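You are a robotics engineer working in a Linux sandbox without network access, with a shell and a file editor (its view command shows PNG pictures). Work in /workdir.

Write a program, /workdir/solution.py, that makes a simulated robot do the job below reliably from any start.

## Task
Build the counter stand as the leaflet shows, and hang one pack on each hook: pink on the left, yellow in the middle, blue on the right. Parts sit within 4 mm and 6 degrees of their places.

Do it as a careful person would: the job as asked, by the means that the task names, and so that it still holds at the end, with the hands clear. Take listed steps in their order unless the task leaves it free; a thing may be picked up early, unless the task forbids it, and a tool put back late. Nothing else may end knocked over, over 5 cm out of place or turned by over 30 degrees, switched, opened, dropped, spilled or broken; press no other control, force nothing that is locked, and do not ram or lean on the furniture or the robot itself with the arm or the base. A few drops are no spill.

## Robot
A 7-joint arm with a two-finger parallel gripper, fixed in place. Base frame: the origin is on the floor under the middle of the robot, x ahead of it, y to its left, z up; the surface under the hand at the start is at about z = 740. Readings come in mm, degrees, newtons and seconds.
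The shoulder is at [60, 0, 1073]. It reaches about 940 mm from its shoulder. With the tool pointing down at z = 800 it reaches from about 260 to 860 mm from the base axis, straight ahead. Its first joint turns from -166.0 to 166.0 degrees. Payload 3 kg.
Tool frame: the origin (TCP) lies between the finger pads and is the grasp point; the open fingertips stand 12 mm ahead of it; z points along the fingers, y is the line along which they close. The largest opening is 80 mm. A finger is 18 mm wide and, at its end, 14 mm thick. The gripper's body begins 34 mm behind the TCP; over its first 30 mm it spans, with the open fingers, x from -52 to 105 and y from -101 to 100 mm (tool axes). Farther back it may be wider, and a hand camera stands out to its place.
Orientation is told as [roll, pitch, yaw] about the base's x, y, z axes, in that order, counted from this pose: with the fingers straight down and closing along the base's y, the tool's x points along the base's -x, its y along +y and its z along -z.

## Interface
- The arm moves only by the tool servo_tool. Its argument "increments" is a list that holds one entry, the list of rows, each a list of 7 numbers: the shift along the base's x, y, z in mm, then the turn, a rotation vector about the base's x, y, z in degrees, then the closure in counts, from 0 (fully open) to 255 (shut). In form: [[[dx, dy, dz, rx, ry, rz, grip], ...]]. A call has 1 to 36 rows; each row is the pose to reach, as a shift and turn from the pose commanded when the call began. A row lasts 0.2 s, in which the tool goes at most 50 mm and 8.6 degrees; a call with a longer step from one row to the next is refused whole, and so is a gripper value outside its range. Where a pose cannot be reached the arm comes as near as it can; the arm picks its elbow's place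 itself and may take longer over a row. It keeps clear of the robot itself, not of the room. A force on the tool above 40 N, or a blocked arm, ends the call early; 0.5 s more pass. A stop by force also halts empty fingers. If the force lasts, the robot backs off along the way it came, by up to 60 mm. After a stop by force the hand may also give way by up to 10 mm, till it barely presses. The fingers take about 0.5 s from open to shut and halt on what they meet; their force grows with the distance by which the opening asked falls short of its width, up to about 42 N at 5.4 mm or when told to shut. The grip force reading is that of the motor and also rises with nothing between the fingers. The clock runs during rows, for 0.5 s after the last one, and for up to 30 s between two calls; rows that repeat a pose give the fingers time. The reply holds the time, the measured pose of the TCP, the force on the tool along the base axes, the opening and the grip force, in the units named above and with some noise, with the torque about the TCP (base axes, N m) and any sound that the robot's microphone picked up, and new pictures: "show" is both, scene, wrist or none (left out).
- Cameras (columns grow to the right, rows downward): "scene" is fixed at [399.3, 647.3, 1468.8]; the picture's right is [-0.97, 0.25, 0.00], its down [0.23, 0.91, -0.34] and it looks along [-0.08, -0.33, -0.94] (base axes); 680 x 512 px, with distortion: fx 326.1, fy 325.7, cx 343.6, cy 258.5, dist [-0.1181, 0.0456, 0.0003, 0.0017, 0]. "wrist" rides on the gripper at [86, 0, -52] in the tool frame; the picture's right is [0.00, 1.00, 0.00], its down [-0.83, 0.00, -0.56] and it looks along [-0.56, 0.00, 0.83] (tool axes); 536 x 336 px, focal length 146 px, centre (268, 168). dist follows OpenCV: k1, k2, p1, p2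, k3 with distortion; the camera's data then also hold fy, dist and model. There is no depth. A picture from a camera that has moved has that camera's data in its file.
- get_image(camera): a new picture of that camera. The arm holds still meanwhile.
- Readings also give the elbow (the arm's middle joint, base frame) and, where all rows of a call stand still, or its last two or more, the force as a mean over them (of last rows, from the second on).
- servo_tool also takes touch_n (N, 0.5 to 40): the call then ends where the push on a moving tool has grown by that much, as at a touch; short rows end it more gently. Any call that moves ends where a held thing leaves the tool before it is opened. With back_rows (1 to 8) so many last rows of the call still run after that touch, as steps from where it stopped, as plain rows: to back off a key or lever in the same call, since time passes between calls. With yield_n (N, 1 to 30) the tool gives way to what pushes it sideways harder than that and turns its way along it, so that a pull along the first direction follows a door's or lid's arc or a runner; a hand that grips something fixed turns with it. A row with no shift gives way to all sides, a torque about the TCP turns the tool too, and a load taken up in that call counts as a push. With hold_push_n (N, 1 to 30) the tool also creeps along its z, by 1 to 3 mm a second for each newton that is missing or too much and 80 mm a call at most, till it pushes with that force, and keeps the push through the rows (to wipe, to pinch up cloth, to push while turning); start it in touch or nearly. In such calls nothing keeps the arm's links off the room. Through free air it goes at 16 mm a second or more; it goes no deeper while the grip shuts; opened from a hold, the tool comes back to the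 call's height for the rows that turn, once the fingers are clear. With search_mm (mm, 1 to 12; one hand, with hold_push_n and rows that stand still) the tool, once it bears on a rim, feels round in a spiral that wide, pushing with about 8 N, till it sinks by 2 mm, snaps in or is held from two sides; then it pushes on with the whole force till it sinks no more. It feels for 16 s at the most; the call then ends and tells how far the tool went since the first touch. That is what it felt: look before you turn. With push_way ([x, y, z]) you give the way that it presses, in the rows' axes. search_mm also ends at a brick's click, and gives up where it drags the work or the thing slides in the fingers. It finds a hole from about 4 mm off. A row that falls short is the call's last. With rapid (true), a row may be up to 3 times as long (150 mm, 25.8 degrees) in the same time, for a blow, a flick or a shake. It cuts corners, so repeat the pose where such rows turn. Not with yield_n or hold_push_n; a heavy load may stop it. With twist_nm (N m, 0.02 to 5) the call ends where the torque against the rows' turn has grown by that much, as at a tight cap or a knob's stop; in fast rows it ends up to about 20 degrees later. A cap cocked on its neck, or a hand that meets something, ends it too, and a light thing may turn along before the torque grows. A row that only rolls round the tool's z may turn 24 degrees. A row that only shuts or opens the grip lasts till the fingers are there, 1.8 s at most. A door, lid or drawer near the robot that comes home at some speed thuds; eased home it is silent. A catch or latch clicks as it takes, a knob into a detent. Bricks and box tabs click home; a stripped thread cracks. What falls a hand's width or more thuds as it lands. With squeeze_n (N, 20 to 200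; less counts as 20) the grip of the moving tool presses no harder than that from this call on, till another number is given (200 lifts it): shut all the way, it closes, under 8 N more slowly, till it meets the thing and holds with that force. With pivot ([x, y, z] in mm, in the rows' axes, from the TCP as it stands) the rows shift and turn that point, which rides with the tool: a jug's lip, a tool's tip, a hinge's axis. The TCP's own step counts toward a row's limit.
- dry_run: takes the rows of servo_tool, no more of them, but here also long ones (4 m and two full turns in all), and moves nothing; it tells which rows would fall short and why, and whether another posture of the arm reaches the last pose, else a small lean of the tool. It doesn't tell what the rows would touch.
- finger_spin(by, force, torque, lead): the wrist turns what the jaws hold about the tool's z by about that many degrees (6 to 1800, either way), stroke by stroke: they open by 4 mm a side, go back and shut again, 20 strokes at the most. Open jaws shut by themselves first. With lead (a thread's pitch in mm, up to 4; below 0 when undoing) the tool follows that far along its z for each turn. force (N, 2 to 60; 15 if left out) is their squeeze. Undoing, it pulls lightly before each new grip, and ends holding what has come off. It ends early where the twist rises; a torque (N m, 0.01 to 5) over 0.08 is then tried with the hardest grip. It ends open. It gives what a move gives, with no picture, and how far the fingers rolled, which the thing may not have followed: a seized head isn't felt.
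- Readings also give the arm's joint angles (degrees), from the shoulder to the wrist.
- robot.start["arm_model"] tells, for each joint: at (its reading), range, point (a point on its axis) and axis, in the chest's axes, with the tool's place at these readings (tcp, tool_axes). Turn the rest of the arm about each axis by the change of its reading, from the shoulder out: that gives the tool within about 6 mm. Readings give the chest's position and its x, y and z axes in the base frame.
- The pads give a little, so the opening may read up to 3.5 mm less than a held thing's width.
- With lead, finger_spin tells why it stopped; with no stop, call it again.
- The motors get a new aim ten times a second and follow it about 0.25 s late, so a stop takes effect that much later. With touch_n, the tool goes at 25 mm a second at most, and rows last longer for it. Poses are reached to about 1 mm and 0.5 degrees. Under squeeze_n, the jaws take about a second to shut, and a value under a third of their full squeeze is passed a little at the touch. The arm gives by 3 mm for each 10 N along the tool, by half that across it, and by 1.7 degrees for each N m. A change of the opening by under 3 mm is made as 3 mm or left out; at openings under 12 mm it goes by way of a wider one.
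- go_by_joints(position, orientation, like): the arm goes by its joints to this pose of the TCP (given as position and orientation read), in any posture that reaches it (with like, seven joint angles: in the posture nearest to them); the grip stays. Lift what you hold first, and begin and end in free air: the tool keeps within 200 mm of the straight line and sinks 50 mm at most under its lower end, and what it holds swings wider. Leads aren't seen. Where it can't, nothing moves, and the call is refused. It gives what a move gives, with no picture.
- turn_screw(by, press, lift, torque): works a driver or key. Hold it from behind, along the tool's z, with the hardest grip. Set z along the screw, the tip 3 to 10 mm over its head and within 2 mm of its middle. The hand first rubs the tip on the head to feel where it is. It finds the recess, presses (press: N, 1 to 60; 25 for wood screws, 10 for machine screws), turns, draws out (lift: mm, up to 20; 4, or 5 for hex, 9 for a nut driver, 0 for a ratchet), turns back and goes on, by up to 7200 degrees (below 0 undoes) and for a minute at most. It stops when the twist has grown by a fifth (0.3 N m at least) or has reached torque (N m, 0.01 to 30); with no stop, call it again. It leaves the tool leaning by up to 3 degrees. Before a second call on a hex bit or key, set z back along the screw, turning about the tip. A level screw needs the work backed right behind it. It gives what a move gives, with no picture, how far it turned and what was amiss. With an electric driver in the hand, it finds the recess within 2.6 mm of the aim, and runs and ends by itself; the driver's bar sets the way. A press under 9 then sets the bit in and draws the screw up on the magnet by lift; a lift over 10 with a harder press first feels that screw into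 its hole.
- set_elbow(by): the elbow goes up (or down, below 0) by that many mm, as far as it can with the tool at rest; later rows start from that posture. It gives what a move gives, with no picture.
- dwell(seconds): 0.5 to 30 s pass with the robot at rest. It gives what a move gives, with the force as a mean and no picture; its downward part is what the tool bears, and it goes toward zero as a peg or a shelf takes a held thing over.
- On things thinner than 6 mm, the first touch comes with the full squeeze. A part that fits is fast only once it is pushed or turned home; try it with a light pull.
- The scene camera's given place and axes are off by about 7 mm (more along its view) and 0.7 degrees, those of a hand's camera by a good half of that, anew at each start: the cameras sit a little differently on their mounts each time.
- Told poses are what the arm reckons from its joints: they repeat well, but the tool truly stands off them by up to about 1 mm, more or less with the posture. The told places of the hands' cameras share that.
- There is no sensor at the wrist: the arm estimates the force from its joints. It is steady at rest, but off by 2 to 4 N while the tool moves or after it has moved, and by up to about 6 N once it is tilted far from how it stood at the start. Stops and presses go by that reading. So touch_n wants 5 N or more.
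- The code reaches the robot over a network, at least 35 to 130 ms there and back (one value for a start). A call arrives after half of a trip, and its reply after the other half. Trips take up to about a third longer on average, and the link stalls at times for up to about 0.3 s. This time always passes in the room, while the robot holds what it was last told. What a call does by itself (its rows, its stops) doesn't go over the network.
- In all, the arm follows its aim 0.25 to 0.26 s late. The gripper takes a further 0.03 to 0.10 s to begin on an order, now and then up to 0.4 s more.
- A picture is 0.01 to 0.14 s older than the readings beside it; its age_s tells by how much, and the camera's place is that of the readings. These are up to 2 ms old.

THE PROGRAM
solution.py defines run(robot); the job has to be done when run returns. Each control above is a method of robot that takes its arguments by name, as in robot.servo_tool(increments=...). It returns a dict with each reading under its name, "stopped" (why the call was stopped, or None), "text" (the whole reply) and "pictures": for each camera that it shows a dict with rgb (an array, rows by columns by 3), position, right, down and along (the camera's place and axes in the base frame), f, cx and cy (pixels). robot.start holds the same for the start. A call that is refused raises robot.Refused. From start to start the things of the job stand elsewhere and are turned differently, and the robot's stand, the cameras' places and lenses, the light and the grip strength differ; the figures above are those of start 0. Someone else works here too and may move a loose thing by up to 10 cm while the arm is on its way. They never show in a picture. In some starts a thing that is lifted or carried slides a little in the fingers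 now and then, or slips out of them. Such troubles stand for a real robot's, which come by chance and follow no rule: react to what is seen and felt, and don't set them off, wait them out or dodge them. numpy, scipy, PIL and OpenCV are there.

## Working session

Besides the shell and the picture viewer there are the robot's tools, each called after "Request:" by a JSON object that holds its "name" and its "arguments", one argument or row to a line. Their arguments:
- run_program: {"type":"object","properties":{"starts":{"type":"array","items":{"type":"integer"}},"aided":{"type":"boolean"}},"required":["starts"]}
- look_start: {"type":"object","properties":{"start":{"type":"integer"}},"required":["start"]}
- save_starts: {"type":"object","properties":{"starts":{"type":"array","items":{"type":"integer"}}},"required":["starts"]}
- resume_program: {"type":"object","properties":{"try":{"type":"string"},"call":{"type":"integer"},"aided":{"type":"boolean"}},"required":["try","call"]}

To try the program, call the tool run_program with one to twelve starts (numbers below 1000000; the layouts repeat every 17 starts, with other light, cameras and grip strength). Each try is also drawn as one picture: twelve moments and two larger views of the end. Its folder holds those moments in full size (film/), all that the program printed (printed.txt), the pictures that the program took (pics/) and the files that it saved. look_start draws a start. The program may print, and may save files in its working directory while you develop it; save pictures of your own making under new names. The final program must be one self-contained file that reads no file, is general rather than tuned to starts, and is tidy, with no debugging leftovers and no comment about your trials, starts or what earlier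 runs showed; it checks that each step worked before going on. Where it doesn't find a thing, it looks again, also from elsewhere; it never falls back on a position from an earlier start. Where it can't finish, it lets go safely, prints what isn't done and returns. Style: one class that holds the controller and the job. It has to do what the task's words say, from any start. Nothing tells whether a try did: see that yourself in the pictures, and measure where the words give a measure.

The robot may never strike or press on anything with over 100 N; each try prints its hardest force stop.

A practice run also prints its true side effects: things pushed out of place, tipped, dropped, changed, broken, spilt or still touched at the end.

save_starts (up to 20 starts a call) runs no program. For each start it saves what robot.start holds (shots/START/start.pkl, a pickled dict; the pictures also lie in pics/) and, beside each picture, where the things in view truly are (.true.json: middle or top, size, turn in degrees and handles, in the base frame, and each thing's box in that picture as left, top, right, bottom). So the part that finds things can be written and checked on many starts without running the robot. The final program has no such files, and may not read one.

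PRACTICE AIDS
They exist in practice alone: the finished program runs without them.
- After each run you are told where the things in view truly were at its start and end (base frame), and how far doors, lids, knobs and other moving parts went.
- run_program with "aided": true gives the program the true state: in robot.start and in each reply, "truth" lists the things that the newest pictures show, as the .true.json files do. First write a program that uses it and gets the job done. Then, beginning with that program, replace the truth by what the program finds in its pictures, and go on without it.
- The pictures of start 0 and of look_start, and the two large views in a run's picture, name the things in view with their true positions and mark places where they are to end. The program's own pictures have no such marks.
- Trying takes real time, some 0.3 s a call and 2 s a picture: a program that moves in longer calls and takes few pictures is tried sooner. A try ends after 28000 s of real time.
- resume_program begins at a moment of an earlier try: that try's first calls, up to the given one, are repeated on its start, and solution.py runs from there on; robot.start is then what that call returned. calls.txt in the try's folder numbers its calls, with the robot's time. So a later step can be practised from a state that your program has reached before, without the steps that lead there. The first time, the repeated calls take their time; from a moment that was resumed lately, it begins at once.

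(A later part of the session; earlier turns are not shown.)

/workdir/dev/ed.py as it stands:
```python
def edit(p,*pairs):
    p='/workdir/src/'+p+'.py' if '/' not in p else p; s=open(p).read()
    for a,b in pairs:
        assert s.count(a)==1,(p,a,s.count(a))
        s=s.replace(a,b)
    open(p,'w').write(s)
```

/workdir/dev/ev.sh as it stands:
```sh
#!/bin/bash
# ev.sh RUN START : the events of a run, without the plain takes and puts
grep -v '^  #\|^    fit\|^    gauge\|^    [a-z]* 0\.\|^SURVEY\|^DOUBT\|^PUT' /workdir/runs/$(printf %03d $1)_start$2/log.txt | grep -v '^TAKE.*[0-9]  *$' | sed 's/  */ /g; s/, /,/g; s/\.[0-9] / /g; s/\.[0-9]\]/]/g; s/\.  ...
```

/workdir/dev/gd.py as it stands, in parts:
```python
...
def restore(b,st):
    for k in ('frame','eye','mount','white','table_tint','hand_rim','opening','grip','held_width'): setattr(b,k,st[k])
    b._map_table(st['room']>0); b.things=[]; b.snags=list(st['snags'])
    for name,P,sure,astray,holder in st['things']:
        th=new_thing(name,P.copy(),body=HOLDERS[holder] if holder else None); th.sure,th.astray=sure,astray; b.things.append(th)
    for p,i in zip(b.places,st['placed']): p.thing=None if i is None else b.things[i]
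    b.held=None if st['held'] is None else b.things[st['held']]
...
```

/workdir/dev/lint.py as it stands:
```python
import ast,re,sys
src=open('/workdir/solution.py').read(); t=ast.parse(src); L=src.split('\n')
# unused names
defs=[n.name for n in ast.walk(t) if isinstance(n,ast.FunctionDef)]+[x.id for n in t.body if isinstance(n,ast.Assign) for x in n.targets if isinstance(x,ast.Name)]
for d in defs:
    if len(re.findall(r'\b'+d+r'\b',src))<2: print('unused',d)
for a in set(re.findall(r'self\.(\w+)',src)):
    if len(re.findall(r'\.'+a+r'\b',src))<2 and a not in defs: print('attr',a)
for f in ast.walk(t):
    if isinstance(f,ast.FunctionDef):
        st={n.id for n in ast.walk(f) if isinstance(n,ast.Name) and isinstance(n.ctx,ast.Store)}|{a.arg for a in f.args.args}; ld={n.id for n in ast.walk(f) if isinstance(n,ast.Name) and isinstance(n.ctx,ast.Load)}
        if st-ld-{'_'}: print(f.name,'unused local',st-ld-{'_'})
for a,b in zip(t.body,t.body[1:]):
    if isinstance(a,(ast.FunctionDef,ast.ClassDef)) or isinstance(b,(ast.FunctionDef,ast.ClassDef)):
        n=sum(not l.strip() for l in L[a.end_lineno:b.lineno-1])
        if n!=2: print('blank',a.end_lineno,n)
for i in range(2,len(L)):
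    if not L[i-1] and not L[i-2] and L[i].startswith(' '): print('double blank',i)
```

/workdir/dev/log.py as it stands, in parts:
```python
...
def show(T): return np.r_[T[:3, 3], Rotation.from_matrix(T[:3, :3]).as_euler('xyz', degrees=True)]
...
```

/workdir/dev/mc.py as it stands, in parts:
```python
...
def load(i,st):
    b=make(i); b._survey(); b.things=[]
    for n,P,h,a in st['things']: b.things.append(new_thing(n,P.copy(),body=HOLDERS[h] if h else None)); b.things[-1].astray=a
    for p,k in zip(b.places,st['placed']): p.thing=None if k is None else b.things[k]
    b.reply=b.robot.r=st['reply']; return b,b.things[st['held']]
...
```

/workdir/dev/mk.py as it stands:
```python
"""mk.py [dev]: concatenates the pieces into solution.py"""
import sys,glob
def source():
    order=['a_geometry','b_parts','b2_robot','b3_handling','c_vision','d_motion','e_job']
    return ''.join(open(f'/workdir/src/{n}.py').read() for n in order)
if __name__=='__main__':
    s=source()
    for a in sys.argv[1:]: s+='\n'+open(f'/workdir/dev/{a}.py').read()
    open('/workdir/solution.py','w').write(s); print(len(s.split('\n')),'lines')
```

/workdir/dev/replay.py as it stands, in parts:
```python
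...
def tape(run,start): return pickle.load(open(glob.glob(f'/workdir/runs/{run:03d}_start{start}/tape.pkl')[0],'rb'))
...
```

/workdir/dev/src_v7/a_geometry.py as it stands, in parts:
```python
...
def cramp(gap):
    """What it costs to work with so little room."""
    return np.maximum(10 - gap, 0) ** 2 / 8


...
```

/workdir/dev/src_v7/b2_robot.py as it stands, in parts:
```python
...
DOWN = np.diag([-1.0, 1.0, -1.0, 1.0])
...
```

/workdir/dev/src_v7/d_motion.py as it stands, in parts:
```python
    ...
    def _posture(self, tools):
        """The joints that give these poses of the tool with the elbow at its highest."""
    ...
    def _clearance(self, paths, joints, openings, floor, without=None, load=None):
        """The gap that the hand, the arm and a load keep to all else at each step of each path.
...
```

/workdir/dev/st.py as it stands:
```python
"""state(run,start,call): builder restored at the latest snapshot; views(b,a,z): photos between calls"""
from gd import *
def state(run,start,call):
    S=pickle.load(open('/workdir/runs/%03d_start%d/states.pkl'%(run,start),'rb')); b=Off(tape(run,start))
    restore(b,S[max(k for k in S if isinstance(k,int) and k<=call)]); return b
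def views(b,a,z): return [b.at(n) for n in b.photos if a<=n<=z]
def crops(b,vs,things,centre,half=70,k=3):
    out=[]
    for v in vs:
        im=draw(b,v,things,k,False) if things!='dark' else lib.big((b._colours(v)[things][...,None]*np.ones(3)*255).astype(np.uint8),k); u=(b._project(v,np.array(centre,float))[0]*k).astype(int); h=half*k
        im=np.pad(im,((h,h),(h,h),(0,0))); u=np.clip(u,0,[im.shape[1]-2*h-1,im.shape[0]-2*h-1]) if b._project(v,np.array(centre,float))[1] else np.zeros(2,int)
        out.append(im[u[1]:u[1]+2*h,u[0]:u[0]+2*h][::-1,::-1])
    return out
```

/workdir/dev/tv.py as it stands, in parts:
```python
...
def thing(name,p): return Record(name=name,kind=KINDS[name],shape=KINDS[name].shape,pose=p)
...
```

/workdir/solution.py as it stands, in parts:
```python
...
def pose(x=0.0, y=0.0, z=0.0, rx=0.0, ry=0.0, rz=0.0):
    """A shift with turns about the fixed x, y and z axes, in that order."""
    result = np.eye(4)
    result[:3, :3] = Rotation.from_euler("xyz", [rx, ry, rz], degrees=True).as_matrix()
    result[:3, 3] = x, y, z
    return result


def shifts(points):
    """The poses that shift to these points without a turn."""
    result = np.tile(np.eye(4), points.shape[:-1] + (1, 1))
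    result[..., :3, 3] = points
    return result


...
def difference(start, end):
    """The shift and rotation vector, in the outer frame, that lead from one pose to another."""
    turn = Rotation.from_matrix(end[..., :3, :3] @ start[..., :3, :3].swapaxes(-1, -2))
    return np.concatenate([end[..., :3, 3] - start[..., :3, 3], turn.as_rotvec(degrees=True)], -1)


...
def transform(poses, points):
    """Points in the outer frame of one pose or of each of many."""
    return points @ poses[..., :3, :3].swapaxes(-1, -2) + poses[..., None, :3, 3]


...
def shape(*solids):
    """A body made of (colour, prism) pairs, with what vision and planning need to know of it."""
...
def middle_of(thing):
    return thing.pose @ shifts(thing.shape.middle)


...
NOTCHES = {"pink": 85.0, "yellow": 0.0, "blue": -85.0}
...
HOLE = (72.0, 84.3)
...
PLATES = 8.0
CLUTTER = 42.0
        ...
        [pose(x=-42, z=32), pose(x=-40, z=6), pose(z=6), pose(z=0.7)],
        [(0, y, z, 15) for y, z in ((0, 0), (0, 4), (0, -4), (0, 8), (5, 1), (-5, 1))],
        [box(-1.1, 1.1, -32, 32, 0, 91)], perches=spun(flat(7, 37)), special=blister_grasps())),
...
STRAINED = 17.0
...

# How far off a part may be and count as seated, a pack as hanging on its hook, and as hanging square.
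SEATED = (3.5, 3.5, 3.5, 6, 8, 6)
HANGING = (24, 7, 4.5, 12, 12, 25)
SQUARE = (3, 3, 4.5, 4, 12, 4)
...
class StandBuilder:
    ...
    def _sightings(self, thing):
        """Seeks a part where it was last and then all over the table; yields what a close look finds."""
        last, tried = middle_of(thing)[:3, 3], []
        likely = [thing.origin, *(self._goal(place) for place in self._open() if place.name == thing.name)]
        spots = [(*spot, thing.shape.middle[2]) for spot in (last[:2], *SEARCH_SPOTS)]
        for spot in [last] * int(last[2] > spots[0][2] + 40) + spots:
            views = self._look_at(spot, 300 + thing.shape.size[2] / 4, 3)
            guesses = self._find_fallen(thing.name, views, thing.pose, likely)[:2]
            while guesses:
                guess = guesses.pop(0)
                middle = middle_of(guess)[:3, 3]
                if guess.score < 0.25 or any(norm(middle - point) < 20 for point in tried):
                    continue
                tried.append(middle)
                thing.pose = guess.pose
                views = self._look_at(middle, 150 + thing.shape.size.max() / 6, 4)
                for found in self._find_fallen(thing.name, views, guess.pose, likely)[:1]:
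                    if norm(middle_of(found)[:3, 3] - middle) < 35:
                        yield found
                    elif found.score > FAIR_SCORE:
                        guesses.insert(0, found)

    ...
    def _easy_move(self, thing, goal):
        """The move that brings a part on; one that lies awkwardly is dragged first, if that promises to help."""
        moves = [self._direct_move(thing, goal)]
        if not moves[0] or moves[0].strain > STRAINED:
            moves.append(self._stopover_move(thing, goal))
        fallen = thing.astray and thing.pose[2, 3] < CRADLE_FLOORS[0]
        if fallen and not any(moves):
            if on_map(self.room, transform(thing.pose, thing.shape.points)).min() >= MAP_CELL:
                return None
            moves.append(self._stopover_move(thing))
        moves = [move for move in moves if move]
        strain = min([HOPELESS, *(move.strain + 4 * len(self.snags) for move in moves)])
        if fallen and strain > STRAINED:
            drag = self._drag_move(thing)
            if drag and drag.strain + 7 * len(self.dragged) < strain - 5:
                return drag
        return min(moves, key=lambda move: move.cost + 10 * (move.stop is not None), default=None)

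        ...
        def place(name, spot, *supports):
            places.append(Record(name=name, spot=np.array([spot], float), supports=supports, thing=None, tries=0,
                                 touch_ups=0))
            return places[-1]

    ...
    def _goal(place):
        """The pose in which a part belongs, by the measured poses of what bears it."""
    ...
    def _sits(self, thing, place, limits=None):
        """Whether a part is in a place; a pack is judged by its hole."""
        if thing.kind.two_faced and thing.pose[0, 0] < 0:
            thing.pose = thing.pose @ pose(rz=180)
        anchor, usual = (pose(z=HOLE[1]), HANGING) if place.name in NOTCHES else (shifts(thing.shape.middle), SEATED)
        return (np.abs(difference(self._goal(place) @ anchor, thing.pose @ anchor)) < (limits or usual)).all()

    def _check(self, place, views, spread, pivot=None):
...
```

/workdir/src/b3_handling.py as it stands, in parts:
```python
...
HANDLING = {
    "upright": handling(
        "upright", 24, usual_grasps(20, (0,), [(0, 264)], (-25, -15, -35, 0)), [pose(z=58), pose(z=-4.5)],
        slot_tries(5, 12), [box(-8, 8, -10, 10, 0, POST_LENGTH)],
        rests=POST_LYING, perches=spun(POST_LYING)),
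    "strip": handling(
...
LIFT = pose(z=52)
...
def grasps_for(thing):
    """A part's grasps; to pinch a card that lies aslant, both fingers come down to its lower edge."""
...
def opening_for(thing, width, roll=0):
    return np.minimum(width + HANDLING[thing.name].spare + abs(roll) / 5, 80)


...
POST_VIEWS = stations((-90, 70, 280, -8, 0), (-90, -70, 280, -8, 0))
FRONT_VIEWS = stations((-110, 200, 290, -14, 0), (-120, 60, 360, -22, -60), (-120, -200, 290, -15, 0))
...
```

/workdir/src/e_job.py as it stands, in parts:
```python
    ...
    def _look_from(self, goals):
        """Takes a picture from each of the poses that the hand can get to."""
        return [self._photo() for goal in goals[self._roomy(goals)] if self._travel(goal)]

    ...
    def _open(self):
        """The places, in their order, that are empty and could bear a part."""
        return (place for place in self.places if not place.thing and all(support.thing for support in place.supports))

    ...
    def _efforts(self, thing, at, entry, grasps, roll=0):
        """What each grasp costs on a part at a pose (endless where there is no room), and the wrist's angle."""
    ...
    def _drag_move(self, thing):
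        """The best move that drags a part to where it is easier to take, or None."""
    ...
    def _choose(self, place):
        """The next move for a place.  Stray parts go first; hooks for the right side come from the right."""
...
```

View /workdir/v/a.png

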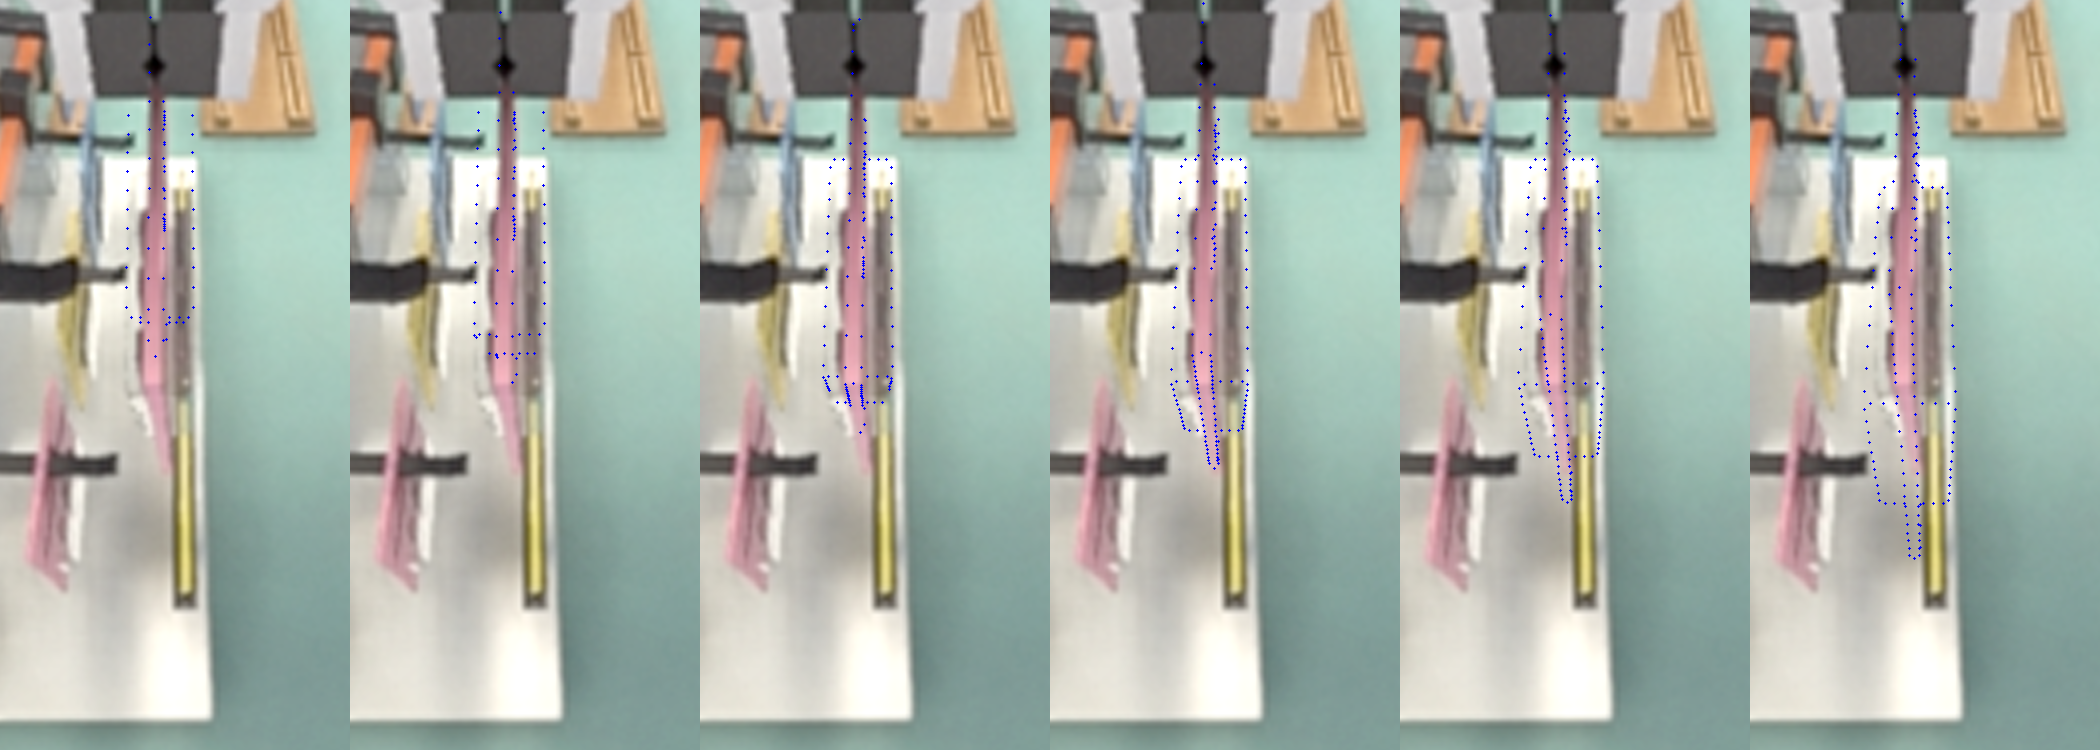

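```bash
cd /workdir/dev; ./py <<'E'
from ed import edit
edit('b3_handling',('((0, 0), (0, 4), (0, -4), (0, 8), (5, 1), (-5, 1))','((0, 0), (0, 5), (0, 10), (0, -4.5), (5, 2), (-5, 2))'),
('''# How far off a part may be and count as seated, a pack as hanging on its hook, and as hanging square.
SEATED = (3.5, 3.5, 3.5, 6, 8, 6)
''','''# How far off a part may seem and count as seated, a pack as hanging on its hook, and as hanging square.
SEATED = (5, 4.5, 3.5, 6, 11, 6)
'''))
edit('e_job',('''        """Whether a part is in a place; a pack is judged by its hole."""
''','''        """Whether a part is in a place; a pack is judged by its hole, and no other part can truly sit too low."""
'''),
('''        anchor, usual = (pose(z=HOLE[1]), HANGING) if place.name in NOTCHES else (shifts(thing.shape.middle), SEATED)
        return (np.abs(difference(self._goal(place) @ anchor, thing.pose @ anchor)) < (limits or usual)).all()
''','''        hangs = place.name in NOTCHES
        anchor = pose(z=HOLE[1]) if hangs else shifts(thing.shape.middle)
        off = difference(self._goal(place) @ anchor, thing.pose @ anchor)
        off[2] /= 1 if hangs or off[2] > 0 else 2
        return (np.abs(off) < (limits or (HANGING if hangs else SEATED))).all()
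'''),
('''                    if norm(middle_of(found)[:3, 3] - middle) < 35:
''','''                    if norm(middle_of(found)[:3, 3] - tried, axis=1).min() < 35:
'''))
E
python3 mk.py; python3 lint.py; awk 'length>120' ../solution.py; grep -c . ../solution.py; for s in 316 315 308; do ./ev.sh 31 $s 150 | grep -v '^ search\|^LOCATE'; echo; done;  for s in 292 300 305; do ./ev.sh 30 $s 150 | grep -v '^ search\|^LOCATE'; echo; done
```

```text
2001 lines
unused run
unused __init__
1744
MISHAP the bar is no longer where it was
FOUND bar 0.71 [-258 -4 0 0 -2 -179]
TAKE bar [-258 -4 0 0 2 0] tool [-257 17 23 -2 12 -90] w 8 roll 0 cost 3 astray
MISHAP the hook slipped out of the fingers
FOUND hook 0.61 [-89 -425 7 -90 -1 -84]
TAKE hook [-89 -425 7 -90 -1 -84] tool [-79 -423 18 -1 11 4] w 15 roll 0 cost 30 astray
SETDOWN hook [1 143 307 -90 0 60]
FOUND hook 0.85 [3 142 307 -91 0 60]
TAKE hook [3 142 307 -91 0 60] tool [-9 150 311 -154 88 -4] w 15 roll 0 cost 7 astray
real 841 cpu 113

MISHAP the pink slipped out of the fingers
FOUND pink 0.74 [-188 -329 13 -9 0 0]
TAKE pink [-188 -329 13 -9 0 0] tool [-188 -334 108 0 -9 -90] w 2 roll 0 cost 9 astray
MISHAP the header slipped out of the fingers
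FOUND header 0.97 [-102 361 13 77 -84 149]
TAKE header [-102 361 13 -77 84 -30] tool [-62 370 30 0 -5 -42] w 68 roll 0 cost 15 sink astray
SETDOWN header [27 -123 299 -159 -89 -170]
FOUND header 0.85 [28 -122 299 -152 -89 -177]
TAKE header [28 -122 299 152 89 2] tool [-35 -124 298 90 0 -60] w 3 roll 0 cost 1 astray
FOUND header 0.72 [-3 1 269 0 -1 0]
TAKE header [-3 1 269 0 -1 0] tool [-4 1 325 1 0 -90] w 3 roll 0 cost 0 astray
real 737 cpu 84

MISHAP the bar slipped out of the fingers
FOUND bar 0.83 [-212 13 0 0 2 7]
TAKE bar [-212 13 0 0 2 7] tool [-214 35 23 2 -24 97] w 8 roll 0 cost 10 astray
real 606 cpu 62

MISHAP the hook slipped out of the fingers
FOUND hook 0.74 [-206 -97 8 -90 0 -173]
TAKE hook [-206 -97 8 -90 0 -173] tool [-205 -98 18 0 11 6] w 36 roll 0 cost 30 astray
SETDOWN hook [3 145 307 -90 0 90]
FOUND hook 0.86 [4 144 307 -91 0 90]
TAKE hook [4 144 307 -91 0 90] tool [-9 144 307 -1 72 178] w 15 roll 0 cost 12 astray
MISHAP the fingers missed the hook
FOUND hook 0.80 [4 142 306 -90 1 90]
TAKE hook [4 142 306 -90 1 90] tool [-9 142 306 4 71 -175] w 15 roll 0 cost 22 astray
MISHAP the fingers missed the hook
FOUND hook 0.87 [4 140 307 -90 0 89]
TAKE hook [4 140 307 -90 0 89] tool [3 146 307 -80 89 8] w 36 roll 0 cost 20 astray
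SETDOWN hook [3 145 307 -90 0 90]
FOUND hook 0.85 [3 145 307 -90 0 89]
TAKE hook [3 145 307 -90 0 89] tool [-10 145 312 0 78 178] w 15 roll 0 cost 8 astray
real 779 cpu 119

SETDOWN strip [-210 -20 0 0 0 180]
FOUND strip 1.17 [-209 -20 0 0 0 -179]
TAKE strip [-209 -20 0 0 0 0] tool [-209 -50 30 0 -12 90] w 3 roll 0 cost 1 astray
MISHAP the blue slipped out of the fingers
FOUND blue 0.89 [-164 -221 8 0 -22 179]
TAKE blue [-164 -221 8 0 22 -1] tool [-129 -201 94 22 0 89] w 2 roll 0 cost 16 astray
MISHAP the fingers missed the blue
FOUND blue 1.07 [-165 -221 8 0 22 -1]
TAKE blue [-165 -221 8 0 22 -1] tool [-153 -222 82 0 22 178] w 64 roll 0 cost 17 sink astray
MISHAP the yellow slipped out of the fingers
FOUND yellow 0 [-200 -121 6 91 -89 178]
TAKE yellow [-200 -121 6 -91 89 -2] tool [-200 -87 20 0 0 0] w 45 roll 0 cost 25 astray
SETDOWN yellow [-3 103 305 95 -89 175]
FOUND yellow 0 [-2 102 305 112 -89 157]
TAKE yellow [-2 102 305 -112 89 -22] tool [-23 195 305 90 0 -179] w 2 roll 0 cost 8 astray
real 765 cpu 102

MISHAP the fingers met something on their way to the bar
FOUND bar 0.98 [0 203 0 0 0 92]
TAKE bar [0 203 0 0 0 -87] tool [-67 199 17 0 0 -177] w 8 roll 0 cost 11 astray
MISHAP the hook slipped out of the fingers
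FOUND hook 0.77 [-162 -183 20 -179 -29 -170]
DRAG hook [-162 -183 20 -179 -29 -170] tool [-162 -185 47 0 30 90] by [-56 56] strain 8 cost 8 
FOUND hook 0.77 [-156 -186 19 180 -28 -172]
DRAG hook [-156 -186 19 180 -28 -172] tool [-156 -188 47 0 30 90] by [-91 91] strain 7 cost 16 
FOUND hook 0.73 [-155 -168 8 -90 0 154]
TAKE hook [-155 -168 8 -90 0 154] tool [-154 -167 20 0 32 64] w 15 roll 0 cost 40 astray
SETDOWN hook [0 -133 307 -89 0 120]
FOUND hook 0.92 [0 -134 307 -89 0 121]
TAKE hook [0 -134 307 -89 0 121] tool [-11 -141 312 -3 77 -152] w 15 roll 0 cost 9 astray
real 787 cpu 133
```

```bash
cd /workdir/dev; tac ../runs/031_start315/log.txt | awk '{print} /PUT header/{n++; if(n==2) exit}' | tac | grep -v 'photo\|move \[' | sed 's/  */ /g' | cut -c1-150 | head -34; grep -B7 "fingers missed" ../runs/030_start292/log.txt | sed 's/  */ /g' | cut -c1-150
```

```text
PUT header [ 0. 0. 270.6 0. 0. 0. ]
 gauge header 0.74 slide [ 0. -0.1 0.2] [-0. 0.4 0.1] 
 #430 950s feel [ 2.8 -29.7 375.7 2.6 -0.1 89.9] F [0.5, 0.9, 2.1] op 2.5 q3 15 q4 68 q6 84
 #431 953s feel [ 2.6 -29.7 345.4 2.2 -0.1 90.2] F [0.5, 1.4, 2.5] op 2.5 q3 15 q4 73 q6 79 stopped in row 9: the force on the tool changed by as much
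 gauge header 0.72 slide [ 0. -0. 1.] [-0. 0.5 -0. ] 
 #434 956s feel [ 2.8 -29.6 377.8 2.5 -1.1 89.9] F [-0.6, -0.6, -1.1] op 2.5 q3 15 q4 68 q6 85
 #435 959s feel [ 2.5 -30. 325.4 2.4 -0.5 90. ] F [-2.2, 2.0, 2.2] op 2.5 q3 15 q4 76 q6 77 stopped in row 12: the force on the tool changed by as muc
 #437 963s feel [ 4.3 -30.6 377. 2.4 -0.5 90. ] F [-1.0, -1.1, 0.1] op 20.5 q3 16 q4 67 q6 85
DOUBT header [ 0. 0. 270.6 0. 0. 0. ]
 fit header 0.12 [ 0. 0. 270.6 0. 0. 0. ] moved [0. 0. 0. 0. 0. 0.] 
LOCATE header from call 439
 search header 3 0.83 [-2, 1, 267, 0, 0, 0] 0.36 [22, 14, 221, 13, 1, 167] 
 search header 4 0.72 [-3, 1, 269, 0, -1, 0] 0.25 [-4, -10, 342, -120, 0, 0] 
FOUND header 0.72 [ -3.2 1. 269.4 0. -1. 0. ]
 fit upright 0.73 [ 0.2 139.9 13.3 0. -0.7 0.3] moved [ 0.2 -0.1 -1. 0.1 -0.7 0.3] 
 fit upright 0.71 [ 0.2 -140.1 13.7 0.1 -0.7 0. ] moved [ 0.2 -0.1 -0.6 0.1 -0.7 0. ] 
 fit blue 0.81 [-46.7 -86. 142.8 0.2 -1.2 0.3] moved [-0.2 0.2 -0.2 0.2 -0.1 -0.1] 
 fit pink 0.88 [-46.4 84.7 142.8 -0.1 -1.1 -0.5] moved [-0.5 0.1 0. 0.2 0.1 -0. ] 
 fit yellow 0.92 [-47.1 -2.6 143.1 -0.1 -0.9 -0.1] moved [-0.2 -0.2 -0.1 -0.1 -0.1 -0.3] 
TAKE header [ -3.2 1. 269.4 0. -1. 0. ] tool [ -4.2 1. 325.4 1. 0. -90. ] w 3.0 roll 0 cost 0.0 astray
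 fit header 0.76 [ -3.3 1.1 269.4 0. -0.9 0. ] moved [-0. 0. 0. -0. 0.1 -0. ] 
 #459 1010s feel [ -5.4 0.6 365.6 0.9 -0. -89.9] F [-1.1, 1.4, 2.0] op 20.5 q3 -5 q4 78 q6 75
 #460 1014s feel [ -3.9 0.9 325.2 0.9 -0. -89.9] F [-1.0, 2.1, 1.5] op 20.5 q3 -4 q4 83 q6 70
 #462 1018s feel [ -4.2 0.8 377.2 1. -0. -89.9] F [-1.5, 1.0, 0.2] op 2.5 q3 -4 q4 76 q6 77
PUT header [ -3. -0.3 269.8 0. 0. -0.1]
 gauge header 0.84 slide [ 0. 0. -0.8] [ 0. -0.1 0. ] 
 #465 1020s feel [ -0.7 -0.4 374.9 -2.5 -0.2 -90.2] F [-1.0, 1.9, 2.2] op 2.5 q3 -4 q4 70 q6 83
 #466 1024s feel [ 0.2 -1. 325.1 -2.2 -0. -90.1] F [-1.4, 2.9, 7.2] op 2.5 q3 -4 q4 77 q6 76
 #468 1028s feel [ 0.7 -1.2 372.8 -2.2 -0. -90. ] F [-0.9, 1.4, 2.3] op 20.5 q3 -4 q4 70 q6 82
 fit header 0.31 [ -3.9 -0.2 269.6 0. 0.6 -0.8] moved [-1. 0.2 -0.2 0. 0.6 -0.7] 
 fit upright 0.80 [ 0.7 139.9 13.4 0.1 -0.8 0.2] moved [ 0.4 -0.1 0. 0. -0.1 -0. ] 
 fit upright 0.73 [ 0.3 -140.8 14. 0.1 -0.7 0.1] moved [ 0.2 -0.7 0.3 0. -0. 0.1] 
 fit strip 0.73 [-99.3 -1.7 15.1 0. -0.7 -0. ] moved [-0.3 -0.7 -1. -0. -0.6 -0.1] 
 fit bar 0.62 [-12.6 -0.2 104.9 -0. -2. 0.4] moved [-0.9 -0.3 -0.3 -0.1 -1.6 0.1] 
 fit hook 0.90 [ 4.4 144.4 307.7 -90.9 -0.4 90. ] moved [-0. -0.1 0.1 0.1 0.1 0.1] 
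 #172 395s feel [-47.6 144.2 319.6 -1.7 71.8 178.3] F [2.3, 0.0, -0.7] op 30.6 q3 -9 q4 151 q6 27
 #173 399s feel [ -9.9 145. 308.2 -0.9 72.2 179. ] F [1.1, -0.7, 0.5] op 30.6 q3 -10 q4 145 q6 29
 #174 400s move [ -9.8 144.3 308.2 -1.3 72.2 178.7] F [1.3, -1.6, 0.1] op 19.6 q3 -11 q4 145 q6 28
 #175 402s move [ -9.8 144.3 308.1 -1.3 72.2 178.7] F [1.2, -0.5, 0.1] op 30.8 q3 -11 q4 145 q6 28
 #176 405s feel [-59.3 144.5 323.1 -1.3 72.2 178.7] F [4.0, -1.8, 0.0] op 30.8 q3 -8 q4 153 q6 27
DOUBT hook [ 4.4 144.4 307.7 -90.9 -0.4 90. ]
MISHAP the fingers missed the hook
--
 fit hook 0.92 [ 4.3 140.9 307.7 -90.7 -0.4 89.8] moved [ 0.2 -2. 0.8 1.8 0.2 -0.5] 
 #205 481s feel [-47.8 141. 320.8 -1.3 71.9 178.3] F [3.9, 0.2, 1.0] op 30.8 q3 12 q4 150 q6 24
 #206 484s feel [ -8.9 140.5 306.8 -1.3 71.8 178.9] F [1.3, -0.1, -0.9] op 30.8 q3 11 q4 144 q6 26
 #207 486s move [ -9. 140.5 306.8 -1.3 71.8 178.9] F [1.3, -0.3, -0.7] op 19.6 q3 11 q4 144 q6 26
 #208 487s move [ -9. 140.5 306.8 -1.3 71.8 178.9] F [1.2, -0.1, -0.8] op 30.6 q3 11 q4 144 q6 26
 #209 490s feel [-58.7 139.9 323.3 -1.3 71.8 178.9] F [3.5, 0.1, 1.1] op 30.6 q3 11 q4 152 q6 23
DOUBT hook [ 4.3 140.9 307.7 -90.7 -0.4 89.8]
MISHAP the fingers missed the hook
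```

```bash
cd /workdir/dev; cat > ch.py <<'E'
"""the move chosen at each recorded _choose with a stray part"""
from st import *
import glob
def choices(run,start):
    S=pickle.load(open('/workdir/runs/%03d_start%d/states.pkl'%(run,start),'rb')); t=tape(run,start); L=open('/workdir/runs/%03d_start%d/log.txt'%(run,start)).read().split('\n')
    n=0
    for l in L:
        m=re.match(r'  #(\d+)',l)
        if m: n=int(m.group(1))
        if l.startswith(('TAKE','DRAG')) and ('astray' in l or 'DRAG' in l) and n+1 in S:
            b=Off(t); restore(b,S[n+1]); b.dragged=list(S[n+1]['dragged']); b.at(n) if n in b.photos else None
            b.reply=next(t[k][2] for k in range(n,-1,-1) if 'position' in t[k][2])
            p=next(b._open(),None)
            if p is None or not all(x.sure for x in b.things): continue
            try: o=b._choose(p); r='%s %.1f %s'%('drag' if o.shift is not None else 'stop' if o.stop is not None else 'direct',o.cost,(show((o.tool if o.shift is not None else o.thing.pose@pose(rz=o.flip)@o.grasp.pose)@DOWN)).round().astype(int).tolist())
            except RuntimeError as e: r=str(e)
            print('%d:%d#%d'%(run,start,n+1),p.name,r,flush=True)
for a in sys.argv[1:]: choices(*map(int,a.split(':')))
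E
A="30:290 30:292 30:295 30:300 30:303 30:305 31:308 31:315 31:316 31:318 25:216 25:218"
(OMP_NUM_THREADS=1 python3 ch.py $A > /tmp/ch0.txt &) ; sleep 3
./py <<'E'
from ed import edit
edit('e_job',('''            costs[able], wrists[able] = np.where(gaps > -1, cramp(gaps), np.inf), joints[:, 6]
''','''            shut = self._clearance(paths[:, len(steps) - 1, None], joints, grasps.width[able], -6, thing)[:, 0]
            free = (gaps > -1) & (shut > np.minimum(gaps, 1.5) - 0.5)
            costs[able], wrists[able] = np.where(free, cramp(gaps), np.inf), joints[:, 6]
'''),
('''        views = self._look_from(POST_VIEWS)
''','''        views = self._look_from(POST_VIEWS) or self._look_from(FRONT_VIEWS)
'''))
E
OMP_NUM_THREADS=1 python3 ch.py $A > /tmp/ch1.txt; sleep 5; wc -l /tmp/ch?.txt; diff /tmp/ch0.txt /tmp/ch1.txt
```

```text
  43 /tmp/ch0.txt
  43 /tmp/ch1.txt
  86 total
2,4c2,4
< 30:292#141 hook stop 30.2 [-205, -98, 18, 0, 11, 7]
< 30:292#169 hook direct 12.2 [-10, 145, 307, -1, 72, 179]
< 30:292#202 hook direct 22.2 [-10, 143, 307, 5, 72, -175]
---
> 30:292#141 hook stop 31.0 [-205, -98, 19, 0, 22, 7]
> 30:292#169 hook direct 16.3 [-10, 144, 312, -1, 67, 179]
> 30:292#202 hook stop 20.7 [3, 149, 307, -148, 88, -58]
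9,11c9,11
< 30:300#80 strip direct 1.1 [-210, -51, 31, 0, -12, 90]
< 30:300#196 blue direct 16.6 [-129, -201, 94, 22, 0, 89]
< 30:300#230 blue direct 17.2 [-153, -222, 82, 0, 22, 179]
---
> 30:300#80 strip direct 2.4 [-210, -51, 31, 0, 0, 90]
> 30:300#196 blue drag 16.0 [-153, -222, 75, 0, 15, 0]
> 30:300#230 blue drag 15.8 [-153, -222, 75, 0, 15, 0]
17c17
< 30:303#305 bar direct 4.5 [-208, 52, 24, 3, 12, 114]
---
> 30:303#305 bar direct 11.1 [-221, 82, 24, 3, 0, 114]
23c23
< 31:308#235 bar direct 10.2 [-214, 35, 24, 2, -24, 97]
---
> 31:308#235 bar drag 0.2 [-248, 72, 19, 0, 30, 0]
25,28c25,28
< 31:315#388 header stop 15.3 [-62, 370, 31, 0, -5, -43]
< 31:315#421 header direct 1.7 [-35, -124, 299, 91, 0, -60]
< 31:315#457 header direct 0.0 [-4, 1, 325, 1, 0, -90]
< 31:316#224 bar direct 3.4 [-257, 18, 24, -2, 12, -90]
---
> 31:315#388 header stop 40.9 [-62, 370, 31, 0, -5, -43]
> 31:315#421 header direct 32.9 [-85, -45, 298, -90, -1, 30]
> 31:315#457 header direct 34.5 [-4, 125, 328, -88, 89, 2]
> 31:316#224 bar direct 6.3 [-257, -59, 24, -2, 0, -90]
42,43c42,43
< 25:218#262 hook direct 2.8 [-209, -78, 31, 0, -19, 29]
< 25:218#351 hook direct 9.1 [-165, -97, 31, 0, 20, -90]
---
> 25:218#262 hook direct 9.6 [-205, -76, 31, 0, -24, 29]
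> 25:218#351 hook direct 19.5 [-164, -97, 37, 0, 11, -1]
```

```bash
cd /workdir/dev; A="30:290 30:292 30:295 30:300 30:303 30:305 31:308 31:315 31:316 31:318 25:216 25:218"
./py <<'E'
from ed import edit
edit('e_job',('''self._clearance(paths[:, len(steps) - 1, None], joints, grasps.width[able], -6, thing)[:, 0]''','''self._clearance(paths[:, :len(steps)], joints, grasps.width[able], -6, thing)[:, -1]'''))
E
(OMP_NUM_THREADS=1 python3 fake.py 0 2 4 7 9 12 14 16 > /tmp/fk.txt &); time OMP_NUM_THREADS=1 python3 ch.py $A > /tmp/ch1.txt; diff /tmp/ch0.txt /tmp/ch1.txt; sleep 200; cat /tmp/fk.txt
```

```text
3,4c3,4
< 30:292#169 hook direct 12.2 [-10, 145, 307, -1, 72, 179]
< 30:292#202 hook direct 22.2 [-10, 143, 307, 5, 72, -175]
---
> 30:292#169 hook direct 16.3 [-10, 144, 312, -1, 67, 179]
> 30:292#202 hook stop 20.7 [3, 149, 307, -148, 88, -58]
10,11c10,11
< 30:300#196 blue direct 16.6 [-129, -201, 94, 22, 0, 89]
< 30:300#230 blue direct 17.2 [-153, -222, 82, 0, 22, 179]
---
> 30:300#196 blue drag 16.0 [-153, -222, 75, 0, 15, 0]
> 30:300#230 blue drag 15.8 [-153, -222, 75, 0, 15, 0]
The stand is built and the packs hang on their hooks.
0 up:0 up:0 st:3 ba:1 ho:2 ho:2 ho:1 bl:9 pi:9 ye:9 ba:7(t0r-11) ho:1 ho:1 ho:4 bl:9 pi:9 ye:9 he:0 | rows 547s calls 239 pics 64 elbow 9 q3 49 cpu 36
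The stand is built and the packs hang on their hooks.
2 up:0 up:0 st:4 ba:0 ho:2 ho:2 ho:1 bl:9 pi:9 ye:9 ba:9 ho:1 ho:1 ho:4 bl:9 pi:9 ye:9 he:0 | rows 567s calls 247 pics 64 elbow 14 q3 58 cpu 40
The stand is built and the packs hang on their hooks.
4 up:0 up:0 st:2 ba:0 ho:4 ho:2 ho:0 bl:9 pi:9 ye:9 ba:7(t2r11) ho:1 ho:2 ho:4 bl:9 pi:9 ye:9 he:0 | rows 563s calls 241 pics 64 elbow 9 q3 52 cpu 33
The stand is built and the packs hang on their hooks.
7 up:0 up:0 st:4 ba:1 ho:2 ho:2 ho:1 bl:9 pi:9 ye:9 ba:7(t1r-11) ho:1 ho:1 ho:4 bl:8 pi:9 ye:9 he:0 | rows 547s calls 237 pics 64 elbow 8 q3 41 cpu 39
The stand is built and the packs hang on their hooks.
9 up:0 up:0 st:3 ba:3 ho:2 ho:4 ho:0 bl:9 pi:9 ye:9 ba:2 ho:1 ho:3 ho:1 bl:8 pi:9 ye:9 he:0 | rows 564s calls 246 pics 64 elbow 14 q3 50 cpu 32
The stand is built and the packs hang on their hooks.
12 ba:11 ->[-210, 10, 0] L4 up:0 up:0 st:4 ba:2(t0) ho:2 ho:4 ho:0 bl:9 pi:9 ye:9 ba:7(t1r11) ho:1 ho:6 !3 ho:2 bl:8 pi:9 ye:9 he:0 | rows 597s calls 255 pics 70 elbow 7 q3 43 cpu 37
The stand is built and the packs hang on their hooks.
14 up:0 up:0 he:13 ->[-240, -170, 0] L4 L4 st:0(t0) ba:1 ho:2 ho:2 ho:1 bl:9 pi:9 ye:9 ba:4 ho:1 ho:1 ho:4 bl:9 pi:9 ye:9 he:1(t12) | rows 613s calls 261 pics 74 elbow 13 q3 43 cpu 49
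The stand is built and the packs hang on their hooks.
16 ba:7 ->[-210, 10, 0] L4 up:0 up:0 st:12(t1r-17) ba:4(t12) ho:2 ho:2 ho:1 bl:9 pi:9 ye:9 ba:0 ho:1 ho:1 ho:4 bl:9 pi:9 ye:9 he:0 | rows 586s calls 253 pics 70 elbow 8 q3 45 cpu 40
real	4m29.804s
user	4m23.518s
sys	0m2.922s
```

```bash
cd /workdir/dev; grep -B8 "fingers missed" ../runs/030_start300/log.txt | sed 's/  */ /g' | cut -c1-150; ./py <<'E'
from st import *
for n,tgt in ((196,(-129,-201,94)),(230,(-153,-222,82))):
    b=state(30,300,n); b.reply=next(b.t[k][2] for k in range(n-1,-1,-1) if 'position' in b.t[k][2])
    th=next(t for t in b.things if t.astray); g=grasps_for(th)
    for flip in (0,180):
        T=th.pose@pose(rz=flip)@g.pose; d=norm(T[:,:3,3]-tgt,axis=1)
        for k in np.flatnonzero(d<1.5):
            J=b._posture(T[k][None]); keep=b.things
            for o in keep:
                if o is th or norm(o.pose[:3,3]-th.pose[:3,3])>120: continue
                b.things=[o]; r=[b._clearance(T[k][None,None],J,w,-6,th)[0,0] for w in (opening_for(th,g.width[k]),g.width[k])]
                if min(r)<8: print(n,k,g.width[k],o.name,show(o.pose),np.round(r,1))
            b.things=keep
E
```

```text
 #198 photo
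 fit blue 0.47 [-164.3 -221.6 8.5 -0. 22. -0.9] moved [ 0.1 -0. -0.1 0. -0.1 0.1] 
 #199 454s feel [-114. -200.8 131.1 22. -0. 89.3] F [0.5, 0.6, 2.5] op 13.0 q3 -20 q4 116 q6 60
 #200 458s feel [-129.1 -201.2 94.3 22.1 -0. 88.8] F [-1.5, 0.7, 1.8] op 13.0 q3 -19 q4 118 q6 55
 #201 459s move [-127.4 -201.4 94.7 21.3 -0. 88.8] F [1.0, 2.2, 2.2] op 6.8 q3 -19 q4 118 q6 54
 #202 460s move [-129.4 -201.6 94.6 22. -0. 88.8] F [-0.9, 0.0, 1.6] op 12.8 q3 -19 q4 118 q6 55
 #203 463s feel [-110. -201.5 143. 22. -0. 88.8] F [-0.7, -0.2, 0.9] op 12.8 q3 -19 q4 114 q6 62
DOUBT blue [-164.3 -221.6 8.5 -0. 22. -0.9]
MISHAP the fingers missed the blue
196 0 2.2 yellow [-131.2 -240.1    7.9   -0.2   -0.1   -0.3] [ 2.3 -2.3]
196 1 2.2 yellow [-131.2 -240.1    7.9   -0.2   -0.1   -0.3] [ 1.7 -3.2]
196 2 2.2 yellow [-131.2 -240.1    7.9   -0.2   -0.1   -0.3] [ 2.3 -3. ]
196 3 2.2 yellow [-131.2 -240.1    7.9   -0.2   -0.1   -0.3] [ 2.3 -3.2]
196 4 2.2 yellow [-131.2 -240.1    7.9   -0.2   -0.1   -0.3] [ 2.3 -3.2]
196 5 2.2 yellow [-131.2 -240.1    7.9   -0.2   -0.1   -0.3] [ 1.9 -2.7]
196 6 2.2 yellow [-131.2 -240.1    7.9   -0.2   -0.1   -0.3] [ 2.3 -2.6]
196 7 2.2 yellow [-131.2 -240.1    7.9   -0.2   -0.1   -0.3] [ 2.3 -2.3]
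196 8 2.2 yellow [-131.2 -240.1    7.9   -0.2   -0.1   -0.3] [ 1.7 -3.2]
196 9 2.2 yellow [-131.2 -240.1    7.9   -0.2   -0.1   -0.3] [ 2.3 -3. ]
196 10 2.2 yellow [-131.2 -240.1    7.9   -0.2   -0.1   -0.3] [ 2.3 -3.2]
196 11 2.2 yellow [-131.2 -240.1    7.9   -0.2   -0.1   -0.3] [ 2.3 -3.2]
196 12 2.2 yellow [-131.2 -240.1    7.9   -0.2   -0.1   -0.3] [ 1.9 -2.7]
196 13 2.2 yellow [-131.2 -240.1    7.9   -0.2   -0.1   -0.3] [ 2.3 -2.6]
230 103 64.0 pink [-189.  -320.     8.4   -0.1   -0.4   -0.1] [-4.2 -4.2]
230 103 64.0 yellow [-131.2 -240.1    7.9   -0.2   -0.1   -0.3] [6.8 6.7]
230 103 64.0 blue [-189.  -239.5    8.     0.1   -0.3   -0.3] [-5. -5.]
230 105 64.0 pink [-189.  -320.     8.4   -0.1   -0.4   -0.1] [6.1 6.1]
230 105 64.0 blue [-189.  -239.5    8.     0.1   -0.3   -0.3] [6.7 6.7]
230 141 64.0 pink [-189.  -320.     8.4   -0.1   -0.4   -0.1] [-4.2 -4.2]
230 141 64.0 yellow [-131.2 -240.1    7.9   -0.2   -0.1   -0.3] [6.8 6.7]
230 141 64.0 blue [-189.  -239.5    8.     0.1   -0.3   -0.3] [-5. -5.]
230 143 64.0 pink [-189.  -320.     8.4   -0.1   -0.4   -0.1] [6.1 6.1]
230 143 64.0 blue [-189.  -239.5    8.     0.1   -0.3   -0.3] [6.7 6.7]
230 126 64.0 pink [-189.  -320.     8.4   -0.1   -0.4   -0.1] [-4.2 -4.2]
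230 126 64.0 yellow [-131.2 -240.1    7.9   -0.2   -0.1   -0.3] [6.8 6.7]
230 126 64.0 blue [-189.  -239.5    8.     0.1   -0.3   -0.3] [-5. -5.]
230 128 64.0 pink [-189.  -320.     8.4   -0.1   -0.4   -0.1] [6.1 6.1]
230 128 64.0 blue [-189.  -239.5    8.     0.1   -0.3   -0.3] [6.7 6.7]
230 152 64.0 pink [-189.  -320.     8.4   -0.1   -0.4   -0.1] [-4.2 -4.2]
230 152 64.0 yellow [-131.2 -240.1    7.9   -0.2   -0.1   -0.3] [6.8 6.7]
230 152 64.0 blue [-189.  -239.5    8.     0.1   -0.3   -0.3] [-5. -5.]
230 154 64.0 pink [-189.  -320.     8.4   -0.1   -0.4   -0.1] [6.1 6.1]
230 154 64.0 blue [-189.  -239.5    8.     0.1   -0.3   -0.3] [6.7 6.7]
```

```bash
cd /workdir/dev; ./py <<'E'
from st import *
n=230
b=state(30,300,n); b.reply=next(b.t[k][2] for k in range(n-1,-1,-1) if 'position' in b.t[k][2])
th=next(t for t in b.things if t.astray); g=grasps_for(th); p=next(b._open()); goal=b._goal(p); print(p.name,show(goal),len(b.snags))
e,_=b._efforts(th,goal,HANDLING['blue'].entry[:-1],g); print([(k,round(e[k],1)) for k in (105,143,128,154)])
for flip in (0,180):
    e,_=b._efforts(th,th.pose@pose(rz=flip),[LIFT],g); print([(k,round(e[k],1)) for k in np.flatnonzero(e<np.inf)])
for f in (b._direct_move,b._stopover_move):
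    o=f(th,goal); print(o and (o.index,o.strain,o.cost))
d=b._drag_move(th); print(d.strain,d.cost,d.shift)
E
```

```text
blue [-45.7 -85.3  24.4   0.    0.    0. ] 1
[(105, np.float64(0.0)), (143, np.float64(0.0)), (128, np.float64(inf)), (154, np.float64(inf))]
[(np.int64(105), np.float64(1.9)), (np.int64(143), np.float64(1.9))]
[(np.int64(128), np.float64(1.9)), (np.int64(154), np.float64(1.9))]
(16, np.float64(17.24024541921388), np.float64(17.24024541921388))
(105, np.float64(17.359457725298746), np.float64(26.998719596103236))
2.892546403112863 15.825495165529166 [-20.7  77.3   0. ]
```

```bash
cd /workdir/dev; ./py <<'E'
from ed import edit
edit('e_job',('''        if fallen and strain > STRAINED:
''','''        leaning = transform(thing.pose, thing.shape.corners)[:, 2].max() > CLUTTER + PLATES
        if fallen and strain > STRAINED * (1 + leaning):
'''))
E
OMP_NUM_THREADS=1 python3 ch.py 30:300 30:305; python3 mk.py; python3 lint.py; awk 'length>120' ../solution.py; python3 mk.py log
```

```text
30:300#80 strip direct 1.1 [-210, -51, 31, 0, -12, 90]
30:300#196 blue direct 17.1 [-153, -222, 83, 0, 23, 179]
30:300#230 blue direct 17.2 [-153, -222, 82, 0, 22, 179]
30:300#416 yellow stop 25.2 [-200, -87, 20, 0, 0, -1]
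30:300#444 yellow direct 8.7 [-24, 195, 305, 90, 1, -180]
30:305#101 bar direct 11.4 [-67, 200, 17, -1, 0, -177]
30:305#170 hook drag 8.9 [-162, -186, 47, 0, 30, 90]
30:305#192 hook drag 16.4 [-156, -188, 47, 0, 30, 90]
30:305#215 hook stop 40.4 [-155, -168, 20, 0, 33, 65]
30:305#246 hook direct 9.1 [-11, -141, 312, -3, 78, -152]
2004 lines
unused run
unused __init__
2099 lines
```

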